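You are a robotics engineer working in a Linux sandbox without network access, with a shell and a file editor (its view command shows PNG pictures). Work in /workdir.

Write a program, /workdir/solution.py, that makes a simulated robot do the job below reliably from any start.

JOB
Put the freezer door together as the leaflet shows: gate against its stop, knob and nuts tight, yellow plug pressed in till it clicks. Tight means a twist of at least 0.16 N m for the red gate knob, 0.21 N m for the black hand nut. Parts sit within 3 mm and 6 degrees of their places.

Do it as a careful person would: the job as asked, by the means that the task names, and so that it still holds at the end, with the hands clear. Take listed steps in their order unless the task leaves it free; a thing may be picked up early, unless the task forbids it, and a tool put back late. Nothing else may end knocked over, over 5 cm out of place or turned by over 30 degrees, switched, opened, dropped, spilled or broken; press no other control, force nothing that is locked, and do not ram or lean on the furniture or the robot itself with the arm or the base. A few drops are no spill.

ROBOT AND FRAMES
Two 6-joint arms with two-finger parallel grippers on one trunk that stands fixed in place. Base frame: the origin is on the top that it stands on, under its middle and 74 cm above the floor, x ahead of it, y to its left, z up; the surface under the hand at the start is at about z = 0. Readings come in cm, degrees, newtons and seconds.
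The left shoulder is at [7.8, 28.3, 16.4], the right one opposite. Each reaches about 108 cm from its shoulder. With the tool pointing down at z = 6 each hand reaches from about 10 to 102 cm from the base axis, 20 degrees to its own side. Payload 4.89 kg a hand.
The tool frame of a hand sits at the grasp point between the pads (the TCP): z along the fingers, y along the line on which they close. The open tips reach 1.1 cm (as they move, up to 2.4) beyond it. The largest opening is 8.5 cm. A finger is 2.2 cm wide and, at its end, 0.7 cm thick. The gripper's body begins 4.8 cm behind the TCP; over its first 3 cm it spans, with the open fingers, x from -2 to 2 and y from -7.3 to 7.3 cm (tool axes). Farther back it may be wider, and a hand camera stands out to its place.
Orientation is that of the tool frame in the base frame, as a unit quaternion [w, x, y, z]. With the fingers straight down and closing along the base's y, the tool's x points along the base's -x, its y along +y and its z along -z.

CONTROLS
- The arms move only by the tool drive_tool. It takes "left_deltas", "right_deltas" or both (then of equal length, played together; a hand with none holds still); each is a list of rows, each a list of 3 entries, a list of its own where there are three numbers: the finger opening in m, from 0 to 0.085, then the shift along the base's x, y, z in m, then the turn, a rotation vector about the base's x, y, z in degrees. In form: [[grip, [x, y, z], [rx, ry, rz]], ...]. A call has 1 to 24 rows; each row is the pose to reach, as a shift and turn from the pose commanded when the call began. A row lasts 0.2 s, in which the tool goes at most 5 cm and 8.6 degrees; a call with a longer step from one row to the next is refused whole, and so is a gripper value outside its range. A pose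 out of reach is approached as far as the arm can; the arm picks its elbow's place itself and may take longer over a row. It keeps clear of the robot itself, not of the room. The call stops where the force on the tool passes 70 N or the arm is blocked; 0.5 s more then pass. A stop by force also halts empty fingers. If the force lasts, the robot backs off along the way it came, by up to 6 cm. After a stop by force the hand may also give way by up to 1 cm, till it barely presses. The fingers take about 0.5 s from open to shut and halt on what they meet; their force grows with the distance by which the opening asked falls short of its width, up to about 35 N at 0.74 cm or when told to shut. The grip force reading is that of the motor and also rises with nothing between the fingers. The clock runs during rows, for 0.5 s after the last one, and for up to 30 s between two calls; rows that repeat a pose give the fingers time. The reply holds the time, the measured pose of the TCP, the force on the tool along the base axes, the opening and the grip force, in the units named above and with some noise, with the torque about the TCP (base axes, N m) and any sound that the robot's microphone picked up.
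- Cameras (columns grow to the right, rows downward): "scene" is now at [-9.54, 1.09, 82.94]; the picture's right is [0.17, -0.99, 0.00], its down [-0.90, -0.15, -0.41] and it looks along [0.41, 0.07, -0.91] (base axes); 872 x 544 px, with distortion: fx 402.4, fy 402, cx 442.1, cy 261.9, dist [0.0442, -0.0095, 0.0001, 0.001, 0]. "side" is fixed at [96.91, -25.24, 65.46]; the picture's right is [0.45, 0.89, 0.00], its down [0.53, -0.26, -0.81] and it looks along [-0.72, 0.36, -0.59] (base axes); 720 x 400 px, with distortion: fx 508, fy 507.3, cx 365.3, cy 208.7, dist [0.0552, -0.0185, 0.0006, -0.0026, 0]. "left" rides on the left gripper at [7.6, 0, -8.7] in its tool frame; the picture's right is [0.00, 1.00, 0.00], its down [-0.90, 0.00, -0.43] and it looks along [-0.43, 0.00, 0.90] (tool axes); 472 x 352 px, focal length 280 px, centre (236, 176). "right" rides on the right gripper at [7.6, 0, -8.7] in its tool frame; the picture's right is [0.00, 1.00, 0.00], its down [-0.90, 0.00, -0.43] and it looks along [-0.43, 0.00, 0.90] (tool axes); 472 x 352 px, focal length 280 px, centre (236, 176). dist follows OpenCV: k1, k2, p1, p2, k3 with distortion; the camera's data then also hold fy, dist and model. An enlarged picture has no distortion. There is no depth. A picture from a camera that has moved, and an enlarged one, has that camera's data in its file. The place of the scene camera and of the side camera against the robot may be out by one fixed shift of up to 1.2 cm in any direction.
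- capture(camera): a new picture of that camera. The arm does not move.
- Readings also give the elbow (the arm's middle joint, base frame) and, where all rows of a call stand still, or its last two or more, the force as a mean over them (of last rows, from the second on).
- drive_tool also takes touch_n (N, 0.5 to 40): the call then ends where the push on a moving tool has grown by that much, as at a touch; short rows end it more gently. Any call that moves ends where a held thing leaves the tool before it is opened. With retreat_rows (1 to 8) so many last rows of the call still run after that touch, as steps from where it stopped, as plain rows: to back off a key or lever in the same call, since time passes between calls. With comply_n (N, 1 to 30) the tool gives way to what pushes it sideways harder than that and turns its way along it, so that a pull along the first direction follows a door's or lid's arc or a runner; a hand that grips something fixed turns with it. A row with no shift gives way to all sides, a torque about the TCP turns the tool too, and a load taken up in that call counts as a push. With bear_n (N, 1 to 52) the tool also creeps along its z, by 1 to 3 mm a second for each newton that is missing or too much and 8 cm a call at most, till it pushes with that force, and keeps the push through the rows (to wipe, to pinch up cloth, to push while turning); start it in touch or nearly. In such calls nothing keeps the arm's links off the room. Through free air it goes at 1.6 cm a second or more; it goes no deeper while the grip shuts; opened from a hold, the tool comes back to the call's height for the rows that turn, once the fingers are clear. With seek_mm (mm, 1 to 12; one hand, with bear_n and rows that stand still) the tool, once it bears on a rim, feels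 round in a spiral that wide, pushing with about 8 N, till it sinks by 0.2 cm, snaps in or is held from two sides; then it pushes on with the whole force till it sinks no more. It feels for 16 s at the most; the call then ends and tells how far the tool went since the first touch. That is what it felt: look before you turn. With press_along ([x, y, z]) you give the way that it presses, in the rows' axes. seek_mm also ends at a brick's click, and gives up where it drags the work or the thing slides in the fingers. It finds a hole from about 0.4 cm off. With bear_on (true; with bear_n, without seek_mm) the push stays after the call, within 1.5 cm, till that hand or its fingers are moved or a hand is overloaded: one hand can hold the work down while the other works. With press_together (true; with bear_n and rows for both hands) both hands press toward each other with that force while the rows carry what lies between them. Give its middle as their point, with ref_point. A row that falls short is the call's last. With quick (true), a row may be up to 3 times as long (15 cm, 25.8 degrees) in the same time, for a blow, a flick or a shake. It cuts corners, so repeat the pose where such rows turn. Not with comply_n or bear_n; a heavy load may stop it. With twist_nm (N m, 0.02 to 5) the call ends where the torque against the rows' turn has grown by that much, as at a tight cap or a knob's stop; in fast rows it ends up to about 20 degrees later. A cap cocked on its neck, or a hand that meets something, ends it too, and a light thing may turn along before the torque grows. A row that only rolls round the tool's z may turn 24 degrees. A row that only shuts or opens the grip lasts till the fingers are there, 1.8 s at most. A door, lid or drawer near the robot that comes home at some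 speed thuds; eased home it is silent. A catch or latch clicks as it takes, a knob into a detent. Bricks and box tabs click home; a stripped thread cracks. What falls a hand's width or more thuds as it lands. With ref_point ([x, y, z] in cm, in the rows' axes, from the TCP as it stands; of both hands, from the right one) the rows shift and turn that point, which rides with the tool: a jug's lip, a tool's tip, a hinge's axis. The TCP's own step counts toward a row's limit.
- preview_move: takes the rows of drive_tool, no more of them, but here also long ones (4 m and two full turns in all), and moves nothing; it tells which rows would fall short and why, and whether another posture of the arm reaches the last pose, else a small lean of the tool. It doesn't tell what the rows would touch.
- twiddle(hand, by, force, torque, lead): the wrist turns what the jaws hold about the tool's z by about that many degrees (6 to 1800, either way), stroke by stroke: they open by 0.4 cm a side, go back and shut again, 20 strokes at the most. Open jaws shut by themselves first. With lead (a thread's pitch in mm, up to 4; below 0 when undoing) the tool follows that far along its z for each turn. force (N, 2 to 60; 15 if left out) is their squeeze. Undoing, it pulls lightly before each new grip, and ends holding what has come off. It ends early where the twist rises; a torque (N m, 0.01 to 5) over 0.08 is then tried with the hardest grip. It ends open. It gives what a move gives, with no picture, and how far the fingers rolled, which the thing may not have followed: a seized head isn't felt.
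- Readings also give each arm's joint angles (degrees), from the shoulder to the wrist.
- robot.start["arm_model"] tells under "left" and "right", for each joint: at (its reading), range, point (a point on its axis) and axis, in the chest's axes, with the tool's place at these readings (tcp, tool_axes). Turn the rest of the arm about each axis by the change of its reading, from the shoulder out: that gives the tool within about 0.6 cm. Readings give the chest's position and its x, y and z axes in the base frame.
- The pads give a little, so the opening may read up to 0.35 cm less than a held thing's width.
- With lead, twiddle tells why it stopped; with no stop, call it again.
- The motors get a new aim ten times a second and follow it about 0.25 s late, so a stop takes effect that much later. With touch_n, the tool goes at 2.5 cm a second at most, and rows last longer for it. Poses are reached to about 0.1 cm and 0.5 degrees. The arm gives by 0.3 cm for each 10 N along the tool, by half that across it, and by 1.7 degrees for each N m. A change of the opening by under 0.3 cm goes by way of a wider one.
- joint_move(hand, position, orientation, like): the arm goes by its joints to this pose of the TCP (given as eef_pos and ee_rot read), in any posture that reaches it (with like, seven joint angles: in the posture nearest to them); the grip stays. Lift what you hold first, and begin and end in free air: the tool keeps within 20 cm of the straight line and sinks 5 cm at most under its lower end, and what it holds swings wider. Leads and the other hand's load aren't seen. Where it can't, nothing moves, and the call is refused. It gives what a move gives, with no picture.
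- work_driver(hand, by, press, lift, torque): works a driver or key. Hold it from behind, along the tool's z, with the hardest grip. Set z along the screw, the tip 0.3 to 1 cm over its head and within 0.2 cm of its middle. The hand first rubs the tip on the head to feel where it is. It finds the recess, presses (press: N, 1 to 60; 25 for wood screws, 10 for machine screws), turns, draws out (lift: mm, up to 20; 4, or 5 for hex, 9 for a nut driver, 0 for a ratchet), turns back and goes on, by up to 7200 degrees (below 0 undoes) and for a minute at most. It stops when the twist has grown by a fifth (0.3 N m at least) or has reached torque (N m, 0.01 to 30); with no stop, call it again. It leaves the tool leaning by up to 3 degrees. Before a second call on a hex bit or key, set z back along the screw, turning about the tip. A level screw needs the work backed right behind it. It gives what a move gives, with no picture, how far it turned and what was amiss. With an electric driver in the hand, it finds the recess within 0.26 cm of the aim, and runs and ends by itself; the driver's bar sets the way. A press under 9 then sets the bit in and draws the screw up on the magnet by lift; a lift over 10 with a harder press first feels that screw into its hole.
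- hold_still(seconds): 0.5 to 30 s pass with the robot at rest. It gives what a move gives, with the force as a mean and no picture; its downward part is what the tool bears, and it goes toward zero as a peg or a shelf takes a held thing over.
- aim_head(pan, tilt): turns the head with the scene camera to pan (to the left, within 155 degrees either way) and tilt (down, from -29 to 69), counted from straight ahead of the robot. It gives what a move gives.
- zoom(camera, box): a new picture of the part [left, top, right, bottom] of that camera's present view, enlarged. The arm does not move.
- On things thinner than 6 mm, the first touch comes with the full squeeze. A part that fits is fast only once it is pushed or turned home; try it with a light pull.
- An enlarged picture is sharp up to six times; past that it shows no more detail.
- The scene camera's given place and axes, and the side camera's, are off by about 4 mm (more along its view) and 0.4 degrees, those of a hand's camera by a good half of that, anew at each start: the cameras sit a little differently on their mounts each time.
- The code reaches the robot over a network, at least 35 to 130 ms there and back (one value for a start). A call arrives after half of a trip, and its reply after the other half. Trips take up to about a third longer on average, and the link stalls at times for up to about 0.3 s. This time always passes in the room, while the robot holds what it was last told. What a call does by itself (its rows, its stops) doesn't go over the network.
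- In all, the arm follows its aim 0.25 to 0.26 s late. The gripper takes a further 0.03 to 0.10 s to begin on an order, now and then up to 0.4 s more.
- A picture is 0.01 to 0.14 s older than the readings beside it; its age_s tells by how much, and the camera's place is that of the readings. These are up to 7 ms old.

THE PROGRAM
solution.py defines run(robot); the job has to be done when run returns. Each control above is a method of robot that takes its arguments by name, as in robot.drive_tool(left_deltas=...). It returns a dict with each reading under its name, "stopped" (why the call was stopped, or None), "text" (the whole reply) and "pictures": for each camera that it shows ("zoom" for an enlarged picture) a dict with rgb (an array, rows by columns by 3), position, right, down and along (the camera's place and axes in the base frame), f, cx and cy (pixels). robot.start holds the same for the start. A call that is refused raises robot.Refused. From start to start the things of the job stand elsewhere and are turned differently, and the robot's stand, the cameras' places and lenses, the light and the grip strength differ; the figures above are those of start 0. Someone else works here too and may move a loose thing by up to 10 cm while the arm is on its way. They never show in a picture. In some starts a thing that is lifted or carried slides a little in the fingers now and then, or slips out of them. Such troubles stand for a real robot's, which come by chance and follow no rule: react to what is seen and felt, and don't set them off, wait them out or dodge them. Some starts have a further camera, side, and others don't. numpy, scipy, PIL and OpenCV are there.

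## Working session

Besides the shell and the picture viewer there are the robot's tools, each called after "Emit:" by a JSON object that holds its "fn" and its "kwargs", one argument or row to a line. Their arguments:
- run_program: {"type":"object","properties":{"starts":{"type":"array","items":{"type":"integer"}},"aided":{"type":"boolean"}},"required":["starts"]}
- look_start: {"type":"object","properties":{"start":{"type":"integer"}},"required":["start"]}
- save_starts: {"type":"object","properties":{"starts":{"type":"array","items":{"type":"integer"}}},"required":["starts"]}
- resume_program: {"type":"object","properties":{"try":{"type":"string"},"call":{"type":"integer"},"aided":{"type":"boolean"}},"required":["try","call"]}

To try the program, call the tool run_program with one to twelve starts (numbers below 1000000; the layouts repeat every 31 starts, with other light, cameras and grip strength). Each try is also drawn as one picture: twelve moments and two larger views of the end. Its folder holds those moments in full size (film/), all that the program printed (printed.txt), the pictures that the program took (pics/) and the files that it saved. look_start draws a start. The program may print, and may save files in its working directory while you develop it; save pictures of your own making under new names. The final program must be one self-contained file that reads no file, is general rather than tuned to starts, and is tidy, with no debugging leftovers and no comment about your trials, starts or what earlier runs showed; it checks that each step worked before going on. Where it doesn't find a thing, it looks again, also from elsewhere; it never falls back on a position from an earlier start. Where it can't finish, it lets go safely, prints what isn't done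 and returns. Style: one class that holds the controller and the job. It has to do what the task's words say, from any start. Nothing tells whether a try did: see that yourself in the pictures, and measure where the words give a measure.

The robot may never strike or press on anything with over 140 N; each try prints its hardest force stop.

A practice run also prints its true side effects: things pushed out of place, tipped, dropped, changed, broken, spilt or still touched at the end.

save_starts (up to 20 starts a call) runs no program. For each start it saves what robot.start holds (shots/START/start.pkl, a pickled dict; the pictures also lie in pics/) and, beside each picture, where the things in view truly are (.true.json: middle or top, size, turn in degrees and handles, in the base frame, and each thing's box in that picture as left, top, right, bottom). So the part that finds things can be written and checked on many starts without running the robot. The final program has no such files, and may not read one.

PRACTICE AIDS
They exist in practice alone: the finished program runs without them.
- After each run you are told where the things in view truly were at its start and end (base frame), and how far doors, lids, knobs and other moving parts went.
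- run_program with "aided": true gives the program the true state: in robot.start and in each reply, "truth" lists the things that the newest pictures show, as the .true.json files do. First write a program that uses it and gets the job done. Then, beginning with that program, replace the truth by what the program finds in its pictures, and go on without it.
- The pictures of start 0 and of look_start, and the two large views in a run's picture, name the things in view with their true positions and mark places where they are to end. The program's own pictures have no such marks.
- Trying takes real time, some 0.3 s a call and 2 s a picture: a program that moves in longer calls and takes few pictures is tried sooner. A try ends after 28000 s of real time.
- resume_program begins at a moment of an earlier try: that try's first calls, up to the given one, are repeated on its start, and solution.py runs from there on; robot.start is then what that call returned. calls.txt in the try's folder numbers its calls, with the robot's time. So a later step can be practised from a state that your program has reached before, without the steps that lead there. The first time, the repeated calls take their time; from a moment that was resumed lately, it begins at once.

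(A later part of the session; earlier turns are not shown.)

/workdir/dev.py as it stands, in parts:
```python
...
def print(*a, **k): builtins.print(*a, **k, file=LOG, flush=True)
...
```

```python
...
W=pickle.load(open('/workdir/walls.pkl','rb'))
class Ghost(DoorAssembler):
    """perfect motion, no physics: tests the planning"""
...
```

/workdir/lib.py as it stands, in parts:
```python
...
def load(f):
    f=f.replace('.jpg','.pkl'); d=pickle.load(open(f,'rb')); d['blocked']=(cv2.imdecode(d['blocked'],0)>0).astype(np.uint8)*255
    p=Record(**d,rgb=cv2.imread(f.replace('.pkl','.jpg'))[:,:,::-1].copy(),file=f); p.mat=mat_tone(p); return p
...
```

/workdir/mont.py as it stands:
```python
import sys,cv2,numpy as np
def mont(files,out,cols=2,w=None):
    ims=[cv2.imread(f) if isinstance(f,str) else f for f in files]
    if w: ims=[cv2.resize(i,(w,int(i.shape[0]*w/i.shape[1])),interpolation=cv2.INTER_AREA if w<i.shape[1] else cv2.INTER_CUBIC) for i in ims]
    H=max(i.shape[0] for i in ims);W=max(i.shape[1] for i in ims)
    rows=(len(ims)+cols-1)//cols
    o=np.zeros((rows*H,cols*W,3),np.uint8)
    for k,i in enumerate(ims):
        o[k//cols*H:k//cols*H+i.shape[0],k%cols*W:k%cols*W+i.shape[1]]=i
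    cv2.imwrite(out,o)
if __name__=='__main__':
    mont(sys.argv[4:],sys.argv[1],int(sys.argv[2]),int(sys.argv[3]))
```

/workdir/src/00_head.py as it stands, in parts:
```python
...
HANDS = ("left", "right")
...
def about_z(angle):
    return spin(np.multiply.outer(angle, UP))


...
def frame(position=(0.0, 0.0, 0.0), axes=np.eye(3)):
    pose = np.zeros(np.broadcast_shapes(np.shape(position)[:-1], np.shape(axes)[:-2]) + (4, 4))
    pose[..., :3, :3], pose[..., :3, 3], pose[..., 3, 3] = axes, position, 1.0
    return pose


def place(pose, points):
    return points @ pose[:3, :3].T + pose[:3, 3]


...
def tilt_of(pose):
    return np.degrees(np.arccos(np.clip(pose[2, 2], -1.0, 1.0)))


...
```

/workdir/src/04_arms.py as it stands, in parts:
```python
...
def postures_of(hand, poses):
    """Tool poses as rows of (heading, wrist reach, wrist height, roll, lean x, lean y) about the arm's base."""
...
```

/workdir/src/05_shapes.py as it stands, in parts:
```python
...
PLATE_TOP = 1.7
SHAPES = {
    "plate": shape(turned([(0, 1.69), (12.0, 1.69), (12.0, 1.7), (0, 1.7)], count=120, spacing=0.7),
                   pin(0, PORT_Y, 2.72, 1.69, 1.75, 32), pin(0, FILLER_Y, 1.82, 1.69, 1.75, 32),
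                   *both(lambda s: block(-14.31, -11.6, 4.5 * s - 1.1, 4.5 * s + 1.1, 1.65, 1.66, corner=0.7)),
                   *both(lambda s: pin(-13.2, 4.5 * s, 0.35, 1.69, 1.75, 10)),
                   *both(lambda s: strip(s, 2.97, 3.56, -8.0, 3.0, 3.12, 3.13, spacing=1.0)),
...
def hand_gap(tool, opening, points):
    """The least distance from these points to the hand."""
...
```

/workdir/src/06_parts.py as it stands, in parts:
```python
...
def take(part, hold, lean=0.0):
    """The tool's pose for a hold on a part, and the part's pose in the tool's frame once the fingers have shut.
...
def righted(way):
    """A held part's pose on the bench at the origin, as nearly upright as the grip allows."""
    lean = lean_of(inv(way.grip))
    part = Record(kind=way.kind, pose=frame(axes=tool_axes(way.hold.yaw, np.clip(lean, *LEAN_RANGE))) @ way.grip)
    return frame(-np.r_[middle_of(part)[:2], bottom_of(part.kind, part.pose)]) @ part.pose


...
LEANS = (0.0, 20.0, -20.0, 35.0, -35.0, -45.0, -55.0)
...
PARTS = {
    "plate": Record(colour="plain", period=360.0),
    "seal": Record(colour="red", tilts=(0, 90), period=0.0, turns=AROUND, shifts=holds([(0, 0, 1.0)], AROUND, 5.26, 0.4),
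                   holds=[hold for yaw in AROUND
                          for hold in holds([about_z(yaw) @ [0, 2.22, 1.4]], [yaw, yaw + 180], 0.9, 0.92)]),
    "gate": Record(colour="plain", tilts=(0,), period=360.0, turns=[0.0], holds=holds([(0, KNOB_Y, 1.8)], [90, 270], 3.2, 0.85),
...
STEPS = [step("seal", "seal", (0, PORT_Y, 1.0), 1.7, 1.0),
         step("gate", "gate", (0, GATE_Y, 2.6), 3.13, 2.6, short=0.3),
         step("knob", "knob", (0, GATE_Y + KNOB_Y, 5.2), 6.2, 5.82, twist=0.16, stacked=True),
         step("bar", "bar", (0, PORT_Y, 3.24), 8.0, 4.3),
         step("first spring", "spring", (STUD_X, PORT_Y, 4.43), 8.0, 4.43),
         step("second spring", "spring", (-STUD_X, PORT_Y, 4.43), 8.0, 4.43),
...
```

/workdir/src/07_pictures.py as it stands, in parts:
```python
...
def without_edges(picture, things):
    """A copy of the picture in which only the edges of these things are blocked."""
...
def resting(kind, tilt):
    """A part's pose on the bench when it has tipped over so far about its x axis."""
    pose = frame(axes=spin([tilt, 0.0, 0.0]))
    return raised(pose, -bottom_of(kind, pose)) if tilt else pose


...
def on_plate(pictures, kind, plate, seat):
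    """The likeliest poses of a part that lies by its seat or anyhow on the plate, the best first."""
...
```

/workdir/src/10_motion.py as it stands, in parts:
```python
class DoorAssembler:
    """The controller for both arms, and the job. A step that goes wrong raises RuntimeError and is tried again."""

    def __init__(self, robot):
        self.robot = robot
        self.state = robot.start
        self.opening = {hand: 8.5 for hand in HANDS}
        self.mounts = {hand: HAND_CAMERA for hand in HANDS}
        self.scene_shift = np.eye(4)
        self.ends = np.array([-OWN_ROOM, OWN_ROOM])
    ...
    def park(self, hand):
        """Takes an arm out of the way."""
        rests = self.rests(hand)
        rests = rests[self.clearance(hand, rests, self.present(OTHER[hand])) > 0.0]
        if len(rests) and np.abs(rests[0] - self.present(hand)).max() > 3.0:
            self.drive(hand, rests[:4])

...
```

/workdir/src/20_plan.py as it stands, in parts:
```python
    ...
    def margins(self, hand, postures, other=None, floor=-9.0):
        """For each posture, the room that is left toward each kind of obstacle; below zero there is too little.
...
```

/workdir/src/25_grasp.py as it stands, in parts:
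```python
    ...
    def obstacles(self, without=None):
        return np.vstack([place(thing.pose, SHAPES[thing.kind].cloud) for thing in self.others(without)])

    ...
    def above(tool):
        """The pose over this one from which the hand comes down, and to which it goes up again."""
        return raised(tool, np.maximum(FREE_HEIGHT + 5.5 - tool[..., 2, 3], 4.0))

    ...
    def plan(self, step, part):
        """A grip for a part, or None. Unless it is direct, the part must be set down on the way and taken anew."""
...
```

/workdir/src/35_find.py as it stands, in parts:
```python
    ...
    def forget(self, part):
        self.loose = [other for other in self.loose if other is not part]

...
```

```bash
cd /workdir; for s in 2 3 1 4; do echo "== $s"; grep -E "^DROP|noted|TROUBLE|doubt|PICK|Stopped" runs/034_start$s/log.txt | awk '/^DROP [a-z]* ?[a-z]* from/{n=0;f=1} f&&n<11{print; n++}' | sed -E 's/RuntimeError//; s/array//g; s/  +/ /g' | grep -v "slipped out" | grep -vE "PICK.*lean0 .*tilt0 $" | cut -c1-150; done
```

```text
== 2
DROP first nut from [ 3.34 -12.58 12.25] to [(([-0.6, 27.5, 0.9]), 0), (([ 1.7, -14.6, 0.9]), 0)]
 356 noted nut s0.79 [ 31.89 -11.14 0.89] tilt0 mat err[-0.01 -0.04 -0.01] yaw-0 tilt0
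DROP second nut from [ 9.93 8.86 11.96] to [(([12.5, 11.4, 0.9]), 0), (([ 5.3, -4.9, 7.3]), 0)]
 450 noted nut s0.78 [43.82 14.51 0.89] tilt0 mat err[ 0.22 0.11 -0.01] yaw1 tilt0
DROP neck from [-13.63 5.69 11.1 ] to [(([-17.8, 12.7, 2.2]), 90)]
 585 noted neck s0.45 [13.42 17.12 2.14] tilt90 mat err[-0.14 0.32 -0.06] yaw0 tilt90
 588 PICK neck right lean20 w4.3 tilt90 shift
 634 PICK plug right lean-35 w1.8 tilt0 shift
DROP plug from [15. -1.89 11.28] to [(([16.3, -3.1, 1.4]), 0)]
 678 noted plug s0.68 [47.07 -0.37 1.32] tilt0 mat err[ 0.17 -0.07 -0.08] yaw0 tilt0
== 3
DROP knob from [ 4.96 3.83 12.16] to [(([4.8, 3.8, 3.2]), 0)]
 157 noted knob s0.70 [ 32.84 -12.53 3.03] tilt19 plate err[ 0.05 -0.13 -0.21] yaw0 tilt0
 160 PICK knob right lean0 w2.9 tilt19 shift
 239 PICK bar right lean-35 w2.2 tilt0 shift
 287 PICK spring right lean-35 w1.4 tilt0 shift
DROP first nut from [10.08 6.77 12.16] to [(([36.8, -2.8, 0.9]), 0), (([14.1, 9. , 0.9]), 180)]
 380 noted nut s0.67 [ 37.35 -22.22 0.89] tilt180 mat err[ 0.25 -0.12 -0.01] yaw4 tilt180
 380 doubt nut [ 37.35 -22.22 1.78]
 401 noted nut s0.49 [ 44.97 -12.04 5.9 ] tilt52 plate err[ 8.08 10.05 5.17] yaw23 tilt180
 404 PICK nut right lean0 w3.1 tilt52 shift
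 409 doubt nut [ 44.28 -12. 5.35]
 409 TROUBLE ('the fingers did not close on the nut') 
 437 noted nut s0.49 [46.38 -2.94 4.86] tilt52 plate err[ 9.5 19.15 4.12] yaw19 tilt180
 439 PICK nut right lean0 w3.1 tilt52 shift
 445 doubt nut [45.68 -2.89 4.31]
DROP second nut from [ 9.51 3.97 12.26] to [(([ 5.3, -4.8, 7.3]), 0), (([9.3, 4.1, 2.6]), 180)]
 927 noted nut s0.70 [ 32.66 -16.91 2.66] tilt180 plate err[-0.04 -0.01 0.06] yaw2 tilt180
 930 PICK nut right lean-55 w3.1 tilt180 shift
 954 PICK nut right lean-20 w3.1 tilt90 shift
DROP neck from [ 1.75 -6.43 11.24] to [(([ 1.6, -7.5, 6.3]), 33)]
1111 noted neck s0.49 [47.86 -4.72 5.34] tilt128 plate err[25.84 3.49 -1.11] yaw0 tilt33
1114 PICK neck right lean35 w4.3 tilt128 shift
1119 doubt neck [49.76 -4.83 6.83]
1119 TROUBLE ('the fingers did not close on the neck') 
1147 noted neck s0.45 [37.59 -8.05 -0.53] tilt179 plate err[15.7 0.15 -6.83] yaw0 tilt33
1147 doubt neck [37.54 -8.05 1.89]
1170 noted neck s0.45 [21.89 -8.19 6.32] tilt33 plate err[-0.18 0.02 0.13] yaw0 tilt33
1173 PICK neck right lean0 w4.3 tilt33 shift
== 1
DROP bar from [-13.46 -3.98 12.05] to [(([-13.5, -4. , 2.3]), 0)]
 206 noted bar s0.70 [26.25 9.97 2.18] tilt1 plate err[ 0.05 -0.03 -0.12] yaw0 tilt0
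 208 PICK bar left lean0 w2.2 tilt1 shift
 258 PICK spring right lean-35 w1.4 tilt0 shift
DROP first nut from [ 5.33 -4.59 12.47] to [(([17.9, 1.2, 1.6]), 90), (([36.9, 11.3, 0.9]), 0)]
 413 noted nut s0.51 [ 32.14 -21.18 1.6 ] tilt90 mat err[0. 0.09 0. ] yaw-1 tilt90
 413 doubt nut [ 32.27 -20.3 1.6 ]
 489 noted nut s0.24 [8.06 2.22 1.61] tilt90 mat err[-24.04 23.52 0.01] yaw8 tilt90
 489 doubt nut [8.05 1.33 1.61]
 685 noted nut s0.24 [8.31 1.75 0.89] tilt0 mat err[-17.49 10.65 -6.41] yaw-25 tilt0
 687 TROUBLE ('the right arm falls short') 
 693 doubt nut [8.31 1.75 0. ]
 774 noted nut s0.26 [ 31.94 -20.82 0.89] tilt0 mat err[-0.16 0.48 -0.71] yaw25 tilt90
== 4
DROP gate from [-0.15 -3.55 11.85] to [(([ 0. , -3.3, 4.4]), 0)]
 129 noted gate s0.59 [23.18 5.38 4.41] tilt0 plate err[-0.02 -0.02 0.01] yaw-0 tilt0
 129 doubt gate [23.19 5.37 2.61]
 208 TROUBLE ('the gate is not in sight') 
 234 noted gate s0.59 [23.17 5.35 4.38] tilt0 plate err[-0.03 -0.05 -0.02] yaw-0 tilt0
 234 doubt gate [23.18 5.35 2.58]
 313 TROUBLE ('the gate is not in sight') 
 339 noted gate s0.59 [23.18 5.35 4.39] tilt0 plate err[-0.02 -0.05 -0.01] yaw-0 tilt0
 339 doubt gate [23.18 5.36 2.59]
 417 TROUBLE ('the gate is not in sight') 
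```

```bash
cd /workdir && for s in 5 6 8 9; do echo "== $s"; grep -E "^DROP|noted|TROUBLE|doubt|PICK|Stopped" runs/034_start$s/log.txt | awk '/^DROP [a-z]* ?[a-z]* from/{n=0;f=1} f&&n<10{print; n++}' | sed -E 's/RuntimeError//; s/array//g; s/  +/ /g' | grep -v "slipped out" | grep -vE "PICK.*lean0 .*tilt0 $" | cut -c1-150; done
```

```text
== 5
DROP second spring from [14.2 -2.56 12.49] to [(([13.8, -2.5, 1. ]), 0), (([ 5.2, -4.8, 5.4]), 0)]
 275 noted spring s0.44 [29.19 1.43 2.86] tilt91 plate err[-8.41 5.83 -2.54] yaw0 tilt0
 275 doubt spring [28.23 1.27 2.89]
 298 noted spring s0.44 [45.12 -0.79 1.13] tilt62 plate err[-0.68 0.01 0.13] yaw0 tilt0
 301 PICK spring right lean0 w1.4 tilt62 shift
DROP first nut from [ 5.26 -4.65 12.44] to [(([ 8.3, -4.2, 2.9]), 38), (([ 3. , -36.9, 0.9]), 0)]
 389 noted nut s0.73 [40.42 -3.42 3.03] tilt39 plate err[-0.05 -0.19 0.33] yaw5 tilt38
 389 doubt nut [40.31 -2.87 2.34]
 412 noted nut s0.47 [49.02 1.53 5.95] tilt49 plate err[8.73 4.93 3.23] yaw1 tilt38
 416 PICK nut left lean0 w3.1 tilt49 shift
 422 doubt nut [48.35 1.52 5.37]
 422 TROUBLE ('the fingers did not close on the nut') 
 450 noted nut s0.43 [29.13 0.56 2.31] tilt97 plate err[-11.33 3.99 -0.62] yaw-4 tilt38
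 450 doubt nut [28.25 0.47 2.42]
== 6
DROP seal from [ 9.74 -2.65 11.77] to [(([ 9.6, -1.9, 2.5]), 0)]
 81 noted seal s0.73 [ 33.08 -14.95 2.44] tilt179 plate err[-0.02 -0.05 -0.06] yaw0 tilt0
 84 PICK seal right lean-55 w5.3 tilt179 shift
 107 doubt seal [ 30.22 -24.81 2.63]
 187 TROUBLE ('the seal is not in sight') 
 201 noted seal s0.65 [ 29.81 -24.26 2.63] tilt90 mat err[ 0.01 -0.16 0.03] yaw0 tilt90
 204 PICK seal right lean-35 w5.3 tilt90 shift
DROP bar from [ 7.54 2.75 12.25] to [(([7.7, 2.8, 3. ]), 11)]
 404 noted bar s0.69 [ 37.75 -12.72 2.97] tilt11 plate err[-0.05 -0.02 -0.03] yaw1 tilt11
 406 PICK bar right lean0 w2.2 tilt11 shift
DROP first spring from [-6.58 -8.97 12.07] to [(([20.4, 10.3, 1. ]), 0), (([-6.6, -9. , 2.7]), 0)]
 495 noted spring s0.59 [25.05 0.73 2.8 ] tilt4 plate err[ 0.05 -0.07 0.1 ] yaw0 tilt0
 499 PICK spring left lean0 w1.4 tilt4 shift
DROP second nut from [10.75 9.34 12.31] to [(([ 5.3, -4.8, 7.3]), 0), (([28.6, 19.2, 0.9]), 180)]
 672 noted nut s0.68 [ 55.79 -32.71 0.89] tilt180 mat err[ 0.29 -0.31 -0.01] yaw1 tilt180
 672 doubt nut [ 55.79 -32.71 1.78]
 742 noted nut s0.23 [ 7.97 -1.46 0.89] tilt0 mat err[-22.03 9.34 -6.41] yaw11 tilt0
 746 doubt nut [ 7.97 -1.46 0. ]
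 842 noted nut s0.22 [ 57.27 -23.95 0.89] tilt0 mat err[ 1.77 8.45 -0.01] yaw-8 tilt180
 842 doubt nut [ 57.27 -23.95 0. ]
 922 noted nut s0.22 [43.6 0.91 1.18] tilt37 mat err[13.55 11.56 -5.91] yaw7 tilt0
 922 doubt nut [43.8 1.41 0.47]
== 8
DROP seal from [ 3.81 0.98 11.69] to [(([4.4, 1.8, 3.3]), 161)]
 105 noted seal s0.76 [30.89 -4.26 3.25] tilt162 plate err[-0.01 -0.06 -0.05] yaw0 tilt161
 109 PICK seal right lean0 w0.9 tilt162 shift
 162 TROUBLE ('the fingers did not close on the gate') 
DROP gate from [ 9.77 -7.01 11.9 ] to [(([ 9.4, -6.9, 3.5]), 0)]
 210 noted gate s0.54 [22.07 -9.16 3.36] tilt1 plate err[-0.03 -0.16 -0.14] yaw-0 tilt0
 214 PICK gate right lean0 w2.2 tilt1 shift
 342 PICK bar left lean0 w2.2 tilt0 shift
== 9
DROP gate from [ 0.05 -3.19 11.29] to [(([-0. , -3.1, 4.4]), 0)]
 141 noted gate s0.59 [26.92 -6.01 4.36] tilt0 plate err[ 0.02 -0.01 -0.04] yaw0 tilt0
 141 doubt gate [26.92 -6.01 2.56]
 209 noted gate s0.23 [5. 0.55 1.8 ] tilt0 mat err[-21.9 6.55 -2.6 ] yaw-180 tilt0
 219 doubt gate [5. 0.55 0. ]
 285 TROUBLE ('the gate is not in sight') 
 314 noted gate s0.59 [26.92 -6.03 4.35] tilt0 plate err[ 0.02 -0.03 -0.05] yaw-0 tilt0
 314 doubt gate [26.91 -6.04 2.55]
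 382 noted gate s0.23 [5. 0.55 1.8 ] tilt0 mat err[-21.9 6.55 -2.6 ] yaw-180 tilt0
```

```bash
cd /workdir && for s in 8 9; do echo "== $s"; grep -E "^DROP|noted|TROUBLE|doubt|PICK|Stopped|inspect|seated|dropped" runs/034_start$s/log.txt | sed -E 's/RuntimeError//; s/array//g; s/  +/ /g' | awk -v s=$s '(s==8&&$1>400)||(s==9&&$1>380)||/DROP/' | grep -vE "not in sight" | head -24 | cut -c1-150; done
```

```text
== 8
DROP plan {'second nut', 'gate', 'first nut', 'seal'}
DROP seal from [ 3.81 0.98 11.69] to [(([4.4, 1.8, 3.3]), 161)]
DROP gate from [ 9.77 -7.01 11.9 ] to [(([ 9.4, -6.9, 3.5]), 0)]
 404 dropped spring at [24.15 -4.91 10.2 ] plate [29.18 0.23]
 404 TROUBLE ('the spring slipped out of the fingers') 
 432 noted spring s0.56 [23.58 -8.16 2.44] tilt91 plate err[ 0.08 -0.06 0.04] yaw0 tilt90
 436 PICK spring right lean-55 w1.4 tilt91 shift
 440 doubt spring [22.89 -7.47 2.46]
 440 TROUBLE ('the fingers did not close on the spring') 
 468 noted spring s0.47 [31.32 -2.14 2.43] tilt78 plate err[7.82 5.96 0.03] yaw0 tilt90
 468 doubt spring [31.34 -1.18 2.23]
 491 noted spring s0.43 [40.49 0.46 0.68] tilt111 plate err[16.99 8.56 -1.72] yaw0 tilt90
 491 doubt spring [41.4 0.49 1.03]
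 514 noted spring s0.46 [31.45 2.81 2.42] tilt95 plate err[ 7.95 10.91 0.02] yaw0 tilt90
 514 doubt spring [31.46 3.78 2.51]
 587 noted spring s0.22 [17.44 59.36 0.71] tilt90 mat err[-6.06 67.46 -1.69] yaw0 tilt90
 587 doubt spring [17.09 60.27 0.71]
 670 noted spring s0.22 [8.14 2.43 0.71] tilt90 mat err[-15.36 10.53 -1.69] yaw0 tilt90
 694 TROUBLE ('the right arm has no clear way') 
 703 doubt spring [9.11 2.53 0.71]
 780 noted spring s0.21 [24.88 14.32 0.97] tilt0 mat err[ 1.38 22.42 -1.43] yaw0 tilt90
 780 doubt spring [24.88 14.32 -0. ]
 868 PICK spring left lean0 w1.4 tilt0 
 889 inspect first spring err[0.02 0. 0.01] yaw0 tilt0 t1328 real2256
== 9
DROP plan {'second spring', 'gate', 'knob', 'second nut'}
DROP gate from [ 0.05 -3.19 11.29] to [(([-0. , -3.1, 4.4]), 0)]
 382 noted gate s0.23 [5. 0.55 1.8 ] tilt0 mat err[-21.9 6.55 -2.6 ] yaw-180 tilt0
 392 doubt gate [5. 0.55 0. ]
 415 noted gate s0.42 [29.87 -7.05 1.77] tilt46 plate err[ 3.07 0.04 -3.12] yaw92 tilt0
 415 doubt gate [29.98 -5.75 0.52]
 483 noted gate s0.20 [ 8.28 -60.81 1.8 ] tilt0 mat err[-18.62 -54.81 -2.6 ] yaw171 tilt0
 483 doubt gate [ 8.28 -60.81 0. ]
 593 noted gate s0.59 [26.92 -6.05 4.36] tilt0 plate err[ 0.02 -0.05 -0.04] yaw-0 tilt0
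 593 doubt gate [26.92 -6.06 2.56]
 661 noted gate s0.23 [5. 0.55 1.8 ] tilt0 mat err[-21.9 6.55 -2.6 ] yaw-180 tilt0
 670 doubt gate [5. 0.55 0. ]
 693 noted gate s0.42 [29.77 -7.06 1.85] tilt46 plate err[ 2.95 0.03 -3.02] yaw91 tilt0
 693 doubt gate [29.87 -5.77 0.6 ]
 761 noted gate s0.20 [ 7.68 -60.73 1.8 ] tilt0 mat err[-19.22 -54.73 -2.6 ] yaw171 tilt0
 761 doubt gate [ 7.68 -60.73 -0. ]
 871 noted gate s0.59 [26.93 -6.02 4.35] tilt0 plate err[ 0.03 -0.02 -0.05] yaw-0 tilt0
 871 doubt gate [26.92 -6.03 2.55]
 939 noted gate s0.23 [5. 0.55 1.8 ] tilt0 mat err[-21.9 6.55 -2.6 ] yaw-180 tilt0
 949 doubt gate [5. 0.55 0. ]
1016 noted gate s0.20 [ 8.67 -61.02 1.8 ] tilt0 mat err[-18.23 -55.02 -2.6 ] yaw178 tilt0
1016 doubt gate [ 8.67 -61.02 0. ]
1124 noted gate s0.60 [26.91 -6.04 4.36] tilt0 plate err[ 0.01 -0.04 -0.04] yaw-0 tilt0
1124 doubt gate [26.91 -6.05 2.56]
```

```bash
cd /workdir && cat > t_p.py <<'EOF'
from ghost import *
def state(n,nf):
    g=Ghost(n)
    for h in HANDS: g.park(h)
    g.ends=W[n].copy()
    for st in STEPS[:nf]:
        g.forget(next(p for p in g.loose if p.kind==st.kind)); g.fitted.append(Record(kind=st.kind,pose=st.seat))
    g.forget(next(p for p in g.loose if p.kind==STEPS[nf].kind))
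    return g
def why(g,st,part):
    g.loose.insert(0,part); pts=g.obstacles(without=part); out=[]
    for hand,hold,lean in product(HANDS,PARTS[part.kind].holds+PARTS[part.kind].shifts,LEANS):
        way=take(part,hold,lean)
        if way is None: continue
        m=g.margins(hand,postures_of(hand,np.array([way.tool,g.above(way.tool)]))).min(0)
        a,b=hand_gap(inv(way.grip),hold.opening,SHAPES[part.kind].cloud),hand_gap(way.tool,hold.opening,pts)
        out.append((min(m.min(),3*a,3*b),hand,hold.yaw,lean,'m%d %.1f'%(m.argmin(),m.min()),'self%.2f obst%.2f'%(a,b),'skew%.2f'%way.skew,'->%.0f'%tilt_of(righted(way))))
    for o in sorted(out,reverse=True)[:6]: print('  ',*o[1:])
    w=g.plan(st,part); print(' plan',w and (w.hand,w.lean))
if __name__=='__main__':
    g=state(4,1); why(g,STEPS[1],Record(kind='gate',on_mat=False,pose=g.plate@frame([0,.2,0])@STEPS[1].seat))
    g=state(3,6); why(g,STEPS[6],Record(kind='nut',on_mat=True,pose=frame([37.3,-22.2,0])@resting('nut',180)))
    g=state(1,6); why(g,STEPS[6],Record(kind='nut',on_mat=True,pose=frame([32.2,-20.3,0],about_z(172))@resting('nut',90)))
EOF
./py t_p.py
```

```text
   right 270 0.0 m9 5.7 self0.45 obst0.49 skew0.00 ->0
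   right 90 0.0 m9 5.7 self0.45 obst0.49 skew0.00 ->0
   left 270 0.0 m9 5.7 self0.45 obst0.49 skew0.00 ->0
   left 90 0.0 m9 5.7 self0.45 obst0.49 skew0.00 ->0
   right 270 -20.0 m9 5.7 self0.44 obst0.53 skew0.00 ->0
   left 270 -20.0 m9 5.7 self0.44 obst0.53 skew0.00 ->0
 plan None
   right 150.0 0.0 m9 2.4 self0.80 obst1.14 skew0.00 ->125
   right 150.0 -20.0 m9 2.5 self0.80 obst1.14 skew0.00 ->125
   right 30.0 -20.0 m9 2.5 self0.80 obst2.30 skew0.00 ->125
   left 150.0 20.0 m9 2.5 self0.80 obst1.14 skew0.00 ->105
   left 150.0 0.0 m9 2.4 self0.80 obst1.14 skew0.00 ->125
   left 150.0 -20.0 m9 2.5 self0.80 obst1.14 skew0.00 ->125
 plan None
   right 90.0 0.0 m9 3.1 self0.80 obst-0.19 skew0.00 ->35
   left 90.0 0.0 m9 3.1 self0.80 obst-0.19 skew0.00 ->35
   right 270.0 0.0 m9 3.1 self0.80 obst-0.19 skew0.00 ->55
   left 270.0 0.0 m9 3.1 self0.80 obst-0.19 skew0.00 ->55
   right 270.0 -20.0 m9 2.8 self0.80 obst-0.21 skew0.00 ->35
   left 270.0 -20.0 m9 2.8 self0.80 obst-0.21 skew0.00 ->35
 plan ('left', -35.0)
```

```bash
cd /workdir && awk '$1>=385 && $1<=441' runs/034_start8/log.txt | cut -c1-200 | head -20; sed -n '436,443p' runs/034_start8/calls.txt; awk '$1>=868' runs/034_start8/log.txt | grep -E "TROUBLE|noted|PICK|doubt" | head -14 | cut -c1-160; ls runs/034_start8/*.jpg | sed -n '44,60p' | xargs -n1 basename | tr '\n' ' '
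```

```text
 387 look    s0.73 a0.93 v1.00 [ 29.75 -17.76] err[-0.05  0.04 -0.02] yaw0 tilt0
 387 PICK spring right lean0 w1.4 tilt0 
 395 gripped a0.81 [ 0.03  0.06 -0.  ] g23 err[ 0.   -0.   -0.03] yaw0 tilt0
 401 load    [z 1.05 a0.72] a0.81 v0.55 d [-0.01 -0.    1.2 ] [-0.02 -2.14 -0.  ] w 1.45 err[-0.03 -0.01  1.36] yaw0 tilt3
 401 plate   a0.94 v0.45 moved [ 0.01 -0.06] -0.19
 404 dropped spring at [24.15 -4.91 10.2 ] plate [29.18  0.23]
 404 TROUBLE RuntimeError('the spring slipped out of the fingers') 
 432 noted   spring s0.56 [23.58 -8.16  2.44] tilt91 plate err[ 0.08 -0.06  0.04] yaw0 tilt90
 436 PICK spring right lean-55 w1.4 tilt91 shift
 440 doubt   spring [22.89 -7.47  2.46]
 440 TROUBLE RuntimeError('the fingers did not close on the spring') 
436 618.7 s drive_tool
437 618.8 s zoom
438 618.9 s preview_move
439 621.9 s drive_tool
440 622.0 s zoom
441 652.0 s preview_move
442 656.4 s drive_tool
443 656.5 s preview_move
 868 PICK spring left lean0 w1.4 tilt0 
 953 TROUBLE RuntimeError('the spring is not in sight') 
1021 TROUBLE RuntimeError('the spring is not in sight') 
1090 TROUBLE RuntimeError('the spring is not in sight') 
1116 TROUBLE RuntimeError('the right arm has no clear way') 
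1184 TROUBLE RuntimeError('the spring is not in sight') 
1254 TROUBLE RuntimeError('the spring is not in sight') 
1318 TROUBLE RuntimeError('the spring is not in sight') 
1384 TROUBLE RuntimeError('the spring is not in sight') 
1451 TROUBLE RuntimeError('the spring is not in sight') 
1520 TROUBLE RuntimeError('the spring is not in sight') 
p044_left_bar.jpg p045_left_bar.jpg p046_left_bar.jpg p047_left_bar.jpg p048_left_bar.jpg p049_right_spring.jpg p050_right_spring.jpg p051_right_spring.jpg p052_scene_spring.jpg p053_left_spring.jpg p054_left_spring.jpg p055_left_spring.jpg p056_left_spring.jpg p057_scene_spring.jpg p058_left_spring.jpg p059_left_spring.jpg p060_left_spring.jpg 
```

```bash
cd /workdir && cat > t_sets.py <<'EOF'
from lib import *
sets=[]
for d in sorted(glob.glob('runs/034_*')):
    F=sorted(glob.glob(d+'/p*.pkl')); seen=[]
    for i,f in enumerate(F):
        if '_scene_' in f and not f.endswith('_.pkl') and i+4<len(F) and all('_scene_' not in g for g in F[i+1:i+5]):
            P=[pickle.load(open(g,'rb')) for g in F[i+1:i+5]]; p=P[-1]; kind=p['tag']
            if any(norm(q['tools'][q['cam']][:2,3]-p['plate'][:2,3])>1 for q in P): continue
            T=[t for t in p['truth'] if t['name'].endswith(kind)]
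            fit_=[(p['plate']@q.pose)[:2,3] for q in p['fitted'] if q.kind==kind]
            T=[t for t in T if norm(np.array(t['centre'][:2])-p['plate'][:2,3])<19 and all(norm(np.array(t['centre'][:2])-c)>.8 for c in fit_)]
            key=(kind,len(p['fitted']),tuple(np.round(T[0]['centre'])) if T else None)
            if key in seen: continue
            seen.append(key); sets.append((F[i+1:i+5],kind,T[0] if T else None))
            print(len(sets)-1,d[5:],F[i+1][-22:],kind,len(p['fitted']),T and (place(inv(p['plate']),np.array(T[0]['centre'])).round(1),T[0]['tilt']))
pickle.dump(sets,open('sets.pkl','wb'))
EOF
./py t_sets.py; cat t_drop.py | head -30; ls runs | tr '\n' ' '
```

```text
0 034_start1 rt1/p025_right_bar.pkl bar 3 (array([-13.5,  -4. ,   2.3]), 0)
1 034_start1 rt1/p047_right_nut.pkl nut 6 (array([17.9,  1.2,  1.6]), 90)
2 034_start3 t3/p022_right_knob.pkl knob 2 (array([4.8, 3.8, 3.2]), 0)
3 034_start3 rt3/p051_right_nut.pkl nut 6 (array([14.1,  9. ,  0.9]), 180)
4 034_start3 rt3/p097_right_nut.pkl nut 7 (array([9.3, 4.1, 2.6]), 180)
5 034_start3 t3/p117_right_neck.pkl neck 9 (array([ 1.6, -7.5,  6.3]), 33)
6 034_start4 rt4/p019_left_gate.pkl gate 1 (array([ 0. , -3.3,  4.4]), 0)
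7 034_start5 /p035_right_spring.pkl spring 5 (array([13.8, -2.5,  1. ]), 0)
8 034_start5 rt5/p052_right_nut.pkl nut 6 (array([ 8.3, -4.2,  2.9]), 38)
9 034_start6 t6/p013_right_seal.pkl seal 0 (array([ 9.6, -1.9,  2.5]), 0)
10 034_start6 t6/p020_right_seal.pkl seal 0 []
11 034_start6 rt6/p044_right_bar.pkl bar 3 (array([7.7, 2.8, 3. ]), 11)
12 034_start6 /p056_right_spring.pkl spring 4 (array([-6.6, -9. ,  2.7]), 0)
13 034_start6 rt6/p077_right_nut.pkl nut 7 []
14 034_start8 rt8/p016_left_seal.pkl seal 0 (array([4.4, 1.8, 3.3]), 161)
15 034_start8 rt8/p030_left_gate.pkl gate 1 (array([ 9.4, -6.9,  3.5]), 0)
16 034_start8 8/p053_left_spring.pkl spring 4 (array([ 8.5, -5.5,  2.4]), 90)
17 034_start9 t9/p020_right_gate.pkl gate 1 (array([-0. , -3.1,  4.4]), 0)
from lib import *
import mont,os
ims=[]
for d in sys.argv[2:]:
    fs=[f for f in sorted(glob.glob(f'runs/{d}/p*.pkl')) if 'scene' not in f]
    for i in range(0,len(fs),4):
        P=[load(f) for f in fs[i:i+4]]; k=P[0].tag; plate=P[0].plate
        if sys.argv[1]!='-' and k not in sys.argv[1]: continue
        t=min([t for t in P[-1].truth if t['name'].endswith(k)],key=lambda t:norm(t['centre']-plate[:3,3])-9*(t['centre'][2]>1.2))
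        if norm((t['centre']-plate[:3,3])[:2])>15: continue
        P=[without_edges(p,[Record(kind='plate',pose=plate)]) for p in P] if 'E' in os.environ else P; t0=time.time(); R=on_plate(P,k,plate); e=[norm(place(r.pose,SHAPES[k].cloud).min(0)/2+place(r.pose,SHAPES[k].cloud).max(0)/2-t['centre']) for r in R]
        print(d[4:],k,'tilt',t['tilt'],*['| e%.1f t%.0f s%.2f'%(x,tilt_of(r.pose),r.score) for x,r in zip(e,R[:2])],'%.0fs'%(time.time()-t0),flush=True)
001_start0 004_start0 005_start0 006_start0 007_start0 008_start0 009_start0 010_start0 011_start0 012_start0 013_start0 014_start0 015_start0 016_start0 017_start0 018_start0 019_start0 020_start0 021_start0 022_start14 022_start19 022_start2 023_start0 023_start1 023_start3 023_start4 023_start5 023_start6 023_start7 023_start8 023_start9 024_start10 024_start11 024_start12 024_start13 024_start15 024_start16 024_start17 024_start18 024_start2 024_start20 025_start0 025_start1 025_start3 025_start4 025_start5 026_start1 026_start10 026_start11 026_start12 026_start2 026_start3 026_start6 026_start7 026_start8 026_start9 027_start12 027_start13 027_start14 027_start15 027_start16 027_start17 027_start18 027_start4 027_start5 027_start9 028_start0 028_start10 028_start18 028_start20 028_start3 028_start6 028_start7 028_start8 030_start10 031_start12 031_start13 031_start14 031_start18 031_start19 031_start2 031_start20 031_start7 032_start0 033_start0 034_start1 034_start2 034_start3 034_start4 034_start5 034_start6 034_start8 034_start9 
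```

```bash
cd /workdir && diff -rq src old/src_c6a; ls sets.pkl; cat mont.py | head -20
```

```text
Files src/10_motion.py and old/src_c6a/10_motion.py differ
Files src/20_plan.py and old/src_c6a/20_plan.py differ
Files src/40_handle.py and old/src_c6a/40_handle.py differ
Files src/60_job.py and old/src_c6a/60_job.py differ
sets.pkl
import sys,cv2,numpy as np
def mont(files,out,cols=2,w=None):
    ims=[cv2.imread(f) if isinstance(f,str) else f for f in files]
    if w: ims=[cv2.resize(i,(w,int(i.shape[0]*w/i.shape[1])),interpolation=cv2.INTER_AREA if w<i.shape[1] else cv2.INTER_CUBIC) for i in ims]
    H=max(i.shape[0] for i in ims);W=max(i.shape[1] for i in ims)
    rows=(len(ims)+cols-1)//cols
    o=np.zeros((rows*H,cols*W,3),np.uint8)
    for k,i in enumerate(ims):
        o[k//cols*H:k//cols*H+i.shape[0],k%cols*W:k%cols*W+i.shape[1]]=i
    cv2.imwrite(out,o)
if __name__=='__main__':
    mont(sys.argv[4:],sys.argv[1],int(sys.argv[2]),int(sys.argv[3]))
```

```bash
cd /workdir && cat > t_plate.py <<'EOF'
from lib import *
import os
sets=pickle.load(open('sets.pkl','rb'))
def borne(guess,plate,things):
    cloud=place(guess.pose,SHAPES[guess.kind].cloud); over=norm((cloud-plate[:3,3])[:,:2],axis=1)<12
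    low=(cloud[:,2]-PLATE_TOP*over).min(); pts=np.vstack([place(t.pose,SHAPES[t.kind].cloud) for t in things])
    return low,norm(cloud[::5,None]-pts,axis=2).min()
for i in map(int,sys.argv[1:]):
    F,kind,t=sets[i]; P=[load(f) for f in F]; p=P[-1]; plate=p.plate
    things=[Record(kind='plate',pose=plate)]+[Record(kind=q.kind,pose=plate@q.pose) for q in p.fitted]; st=STEPS[len(p.fitted)]
    for mode in os.environ.get('M','01'):
        V=[without_edges(v,things[1-int(mode):]) for v in P]; t0=time.time(); R=on_plate(V,kind,plate,st.seat)
        e=[99 if t is None else norm(place(r.pose,SHAPES[kind].cloud).min(0)/2+place(r.pose,SHAPES[kind].cloud).max(0)/2-t['centre']) for r in R]
        print(i,mode,kind,t and t['tilt'],*['| %s e%.1f t%.0f s%.2f b%.1f/%.1f'%('*' if x<1 else ' ',x,tilt_of(r.pose),r.score,*borne(r,plate,things)) for x,r in zip(e,R[:3])],'%.0fs'%(time.time()-t0),flush=True)
EOF
(./py t_plate.py 0 1 2 3 4 5 6 7 8 > g1.txt 2>&1 &) ; timeout 570 ./py t_plate.py 9 10 11 12 13 14 15 16 17 > g2.txt 2>&1; cat g1.txt g2.txt
```

```text
0 0 bar 0 | * e0.1 t1 s0.70 b-0.3/0.1 |   e10.7 t32 s0.36 b-2.8/0.0 |   e15.6 t67 s0.33 b-4.5/0.2 9s
0 1 bar 0 | * e0.1 t1 s0.60 b-0.3/0.1 |   e10.6 t14 s0.33 b-0.6/0.1 |   e17.2 t49 s0.26 b-2.9/0.1 9s
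1 0 nut 90 |   e15.5 t88 s0.38 b-1.4/0.0 |   e20.3 t66 s0.38 b-2.0/0.1 |   e20.7 t96 s0.35 b-1.5/0.1 31s
1 1 nut 90 |   e21.2 t84 s0.32 b0.4/0.0 |   e14.2 t101 s0.29 b-0.9/0.1 |   e20.7 t102 s0.27 b-1.1/0.0 32s
2 0 knob 0 | * e0.2 t11 s0.69 b-0.3/0.0 |   e8.2 t99 s0.21 b-1.2/0.1 |   e12.6 t64 s0.21 b-0.9/0.0 34s
2 1 knob 0 | * e0.2 t13 s0.68 b-0.3/0.0 |   e20.0 t78 s0.22 b-0.7/0.0 |   e8.3 t101 s0.20 b-1.0/0.1 27s
3 0 nut 180 |   e13.9 t52 s0.49 b4.5/5.0 |   e17.3 t50 s0.43 b4.1/4.7 |   e20.0 t50 s0.37 b4.7/4.9 35s
3 1 nut 180 |   e13.9 t52 s0.49 b4.5/5.0 | * e0.1 t178 s0.48 b0.0/3.1 |   e17.3 t50 s0.43 b4.1/4.7 29s
4 0 nut 180 | * e0.1 t180 s0.70 b0.1/0.1 |   e19.3 t50 s0.39 b4.2/5.1 |   e12.7 t98 s0.37 b0.1/0.1 32s
4 1 nut 180 | * e0.1 t180 s0.67 b0.1/0.1 |   e16.7 t50 s0.40 b3.6/4.7 |   e19.3 t50 s0.39 b4.2/5.1 31s
5 0 neck 33 |   e26.0 t128 s0.49 b2.3/4.8 |   e17.1 t180 s0.45 b-4.6/0.0 |   e24.3 t52 s0.44 b3.9/4.2 30s
5 1 neck 33 |   e24.8 t128 s0.52 b3.2/4.8 |   e26.0 t128 s0.49 b2.3/4.8 |   e24.3 t52 s0.44 b3.9/4.2 33s
6 0 gate 0 | * e0.0 t0 s0.58 b0.9/0.0 |   e4.6 t66 s0.38 b-5.3/0.1 |   e12.7 t51 s0.32 b-4.0/0.1 9s
6 1 gate 0 | * e0.1 t0 s0.42 b0.9/0.1 |   e6.4 t18 s0.29 b-0.8/0.0 |   e7.4 t24 s0.27 b-2.7/0.0 9s
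7 0 spring 0 |   e16.9 t91 s0.43 b0.5/0.0 |   e12.6 t104 s0.42 b-0.2/0.0 |   e18.9 t111 s0.37 b-1.7/0.1 39s
9 0 seal 0 | * e0.1 t179 s0.72 b-0.1/0.1 |   e26.1 t96 s0.22 b4.5/6.1 |   e27.4 t84 s0.20 b5.5/5.3 23s
9 1 seal 0 | * e0.1 t1 s0.68 b-0.1/0.1 |   e9.9 t166 s0.25 b-1.5/0.0 |   e12.3 t87 s0.17 b-2.5/0.1 23s
10 0 seal None |   e99.0 t90 s0.62 b-0.0/5.2 |   e99.0 t61 s0.27 b2.7/3.9 |   e99.0 t94 s0.22 b3.5/5.0 28s
10 1 seal None |   e99.0 t90 s0.62 b-0.0/5.2 |   e99.0 t61 s0.27 b2.7/3.9 |   e99.0 t167 s0.25 b-1.5/0.0 25s
11 0 bar 11 | * e0.1 t11 s0.69 b-0.0/0.1 |   e16.8 t51 s0.55 b-2.0/5.1 |   e9.4 t76 s0.38 b-0.6/0.0 9s
11 1 bar 11 |   e16.8 t51 s0.55 b-2.0/5.1 |   e2.0 t8 s0.53 b-2.1/0.1 |   e3.1 t73 s0.34 b-0.7/0.1 10s
12 0 spring 0 | * e0.1 t2 s0.60 b0.0/0.1 |   e14.5 t95 s0.47 b-0.2/0.1 |   e11.9 t95 s0.40 b0.2/0.1 40s
12 1 spring 0 | * e0.2 t7 s0.51 b-0.2/0.1 |   e14.5 t97 s0.35 b-0.4/0.1 |   e28.7 t129 s0.33 b5.0/6.0 36s
13 0 nut None |   e99.0 t126 s0.39 b3.3/5.2 |   e99.0 t112 s0.37 b-0.7/0.0 |   e99.0 t92 s0.35 b-3.2/0.1 31s
13 1 nut None |   e99.0 t126 s0.39 b3.3/5.2 |   e99.0 t124 s0.35 b3.7/5.3 |   e99.0 t96 s0.30 b-1.4/0.0 30s
14 0 seal 161 | * e0.1 t162 s0.76 b-0.0/0.1 |   e22.8 t84 s0.26 b1.0/4.5 |   e23.9 t84 s0.20 b3.0/4.1 18s
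14 1 seal 161 | * e0.1 t17 s0.70 b-0.0/0.1 |   e22.8 t84 s0.26 b1.0/4.5 |   e8.1 t16 s0.26 b-1.6/0.1 18s
15 0 gate 0 | * e0.2 t1 s0.55 b-0.2/0.1 |   e8.7 t100 s0.53 b-4.3/0.1 |   e6.7 t1 s0.42 b-0.4/0.1 8s
15 1 gate 0 |   e1.2 t23 s0.46 b-1.7/0.1 |   e8.7 t28 s0.35 b-2.6/0.1 |   e12.4 t24 s0.31 b-1.7/0.0 9s
16 0 spring 90 | * e0.1 t91 s0.58 b0.0/0.0 |   e9.8 t102 s0.48 b-0.2/0.1 |   e13.1 t93 s0.35 b0.9/0.1 44s
16 1 spring 90 | * e0.1 t91 s0.55 b0.0/0.1 |   e9.9 t78 s0.42 b-0.1/0.1 |   e13.5 t95 s0.36 b-0.2/0.1 37s
17 0 gate 0 | * e0.0 t0 s0.59 b0.9/0.0 |   e6.2 t89 s0.46 b-3.9/0.1 |   e4.5 t47 s0.41 b-4.9/0.0 8s
17 1 gate 0 | * e0.0 t0 s0.44 b0.9/0.0 |   e4.3 t28 s0.35 b-3.8/0.1 |   e8.4 t33 s0.27 b-3.4/0.0 10s
```

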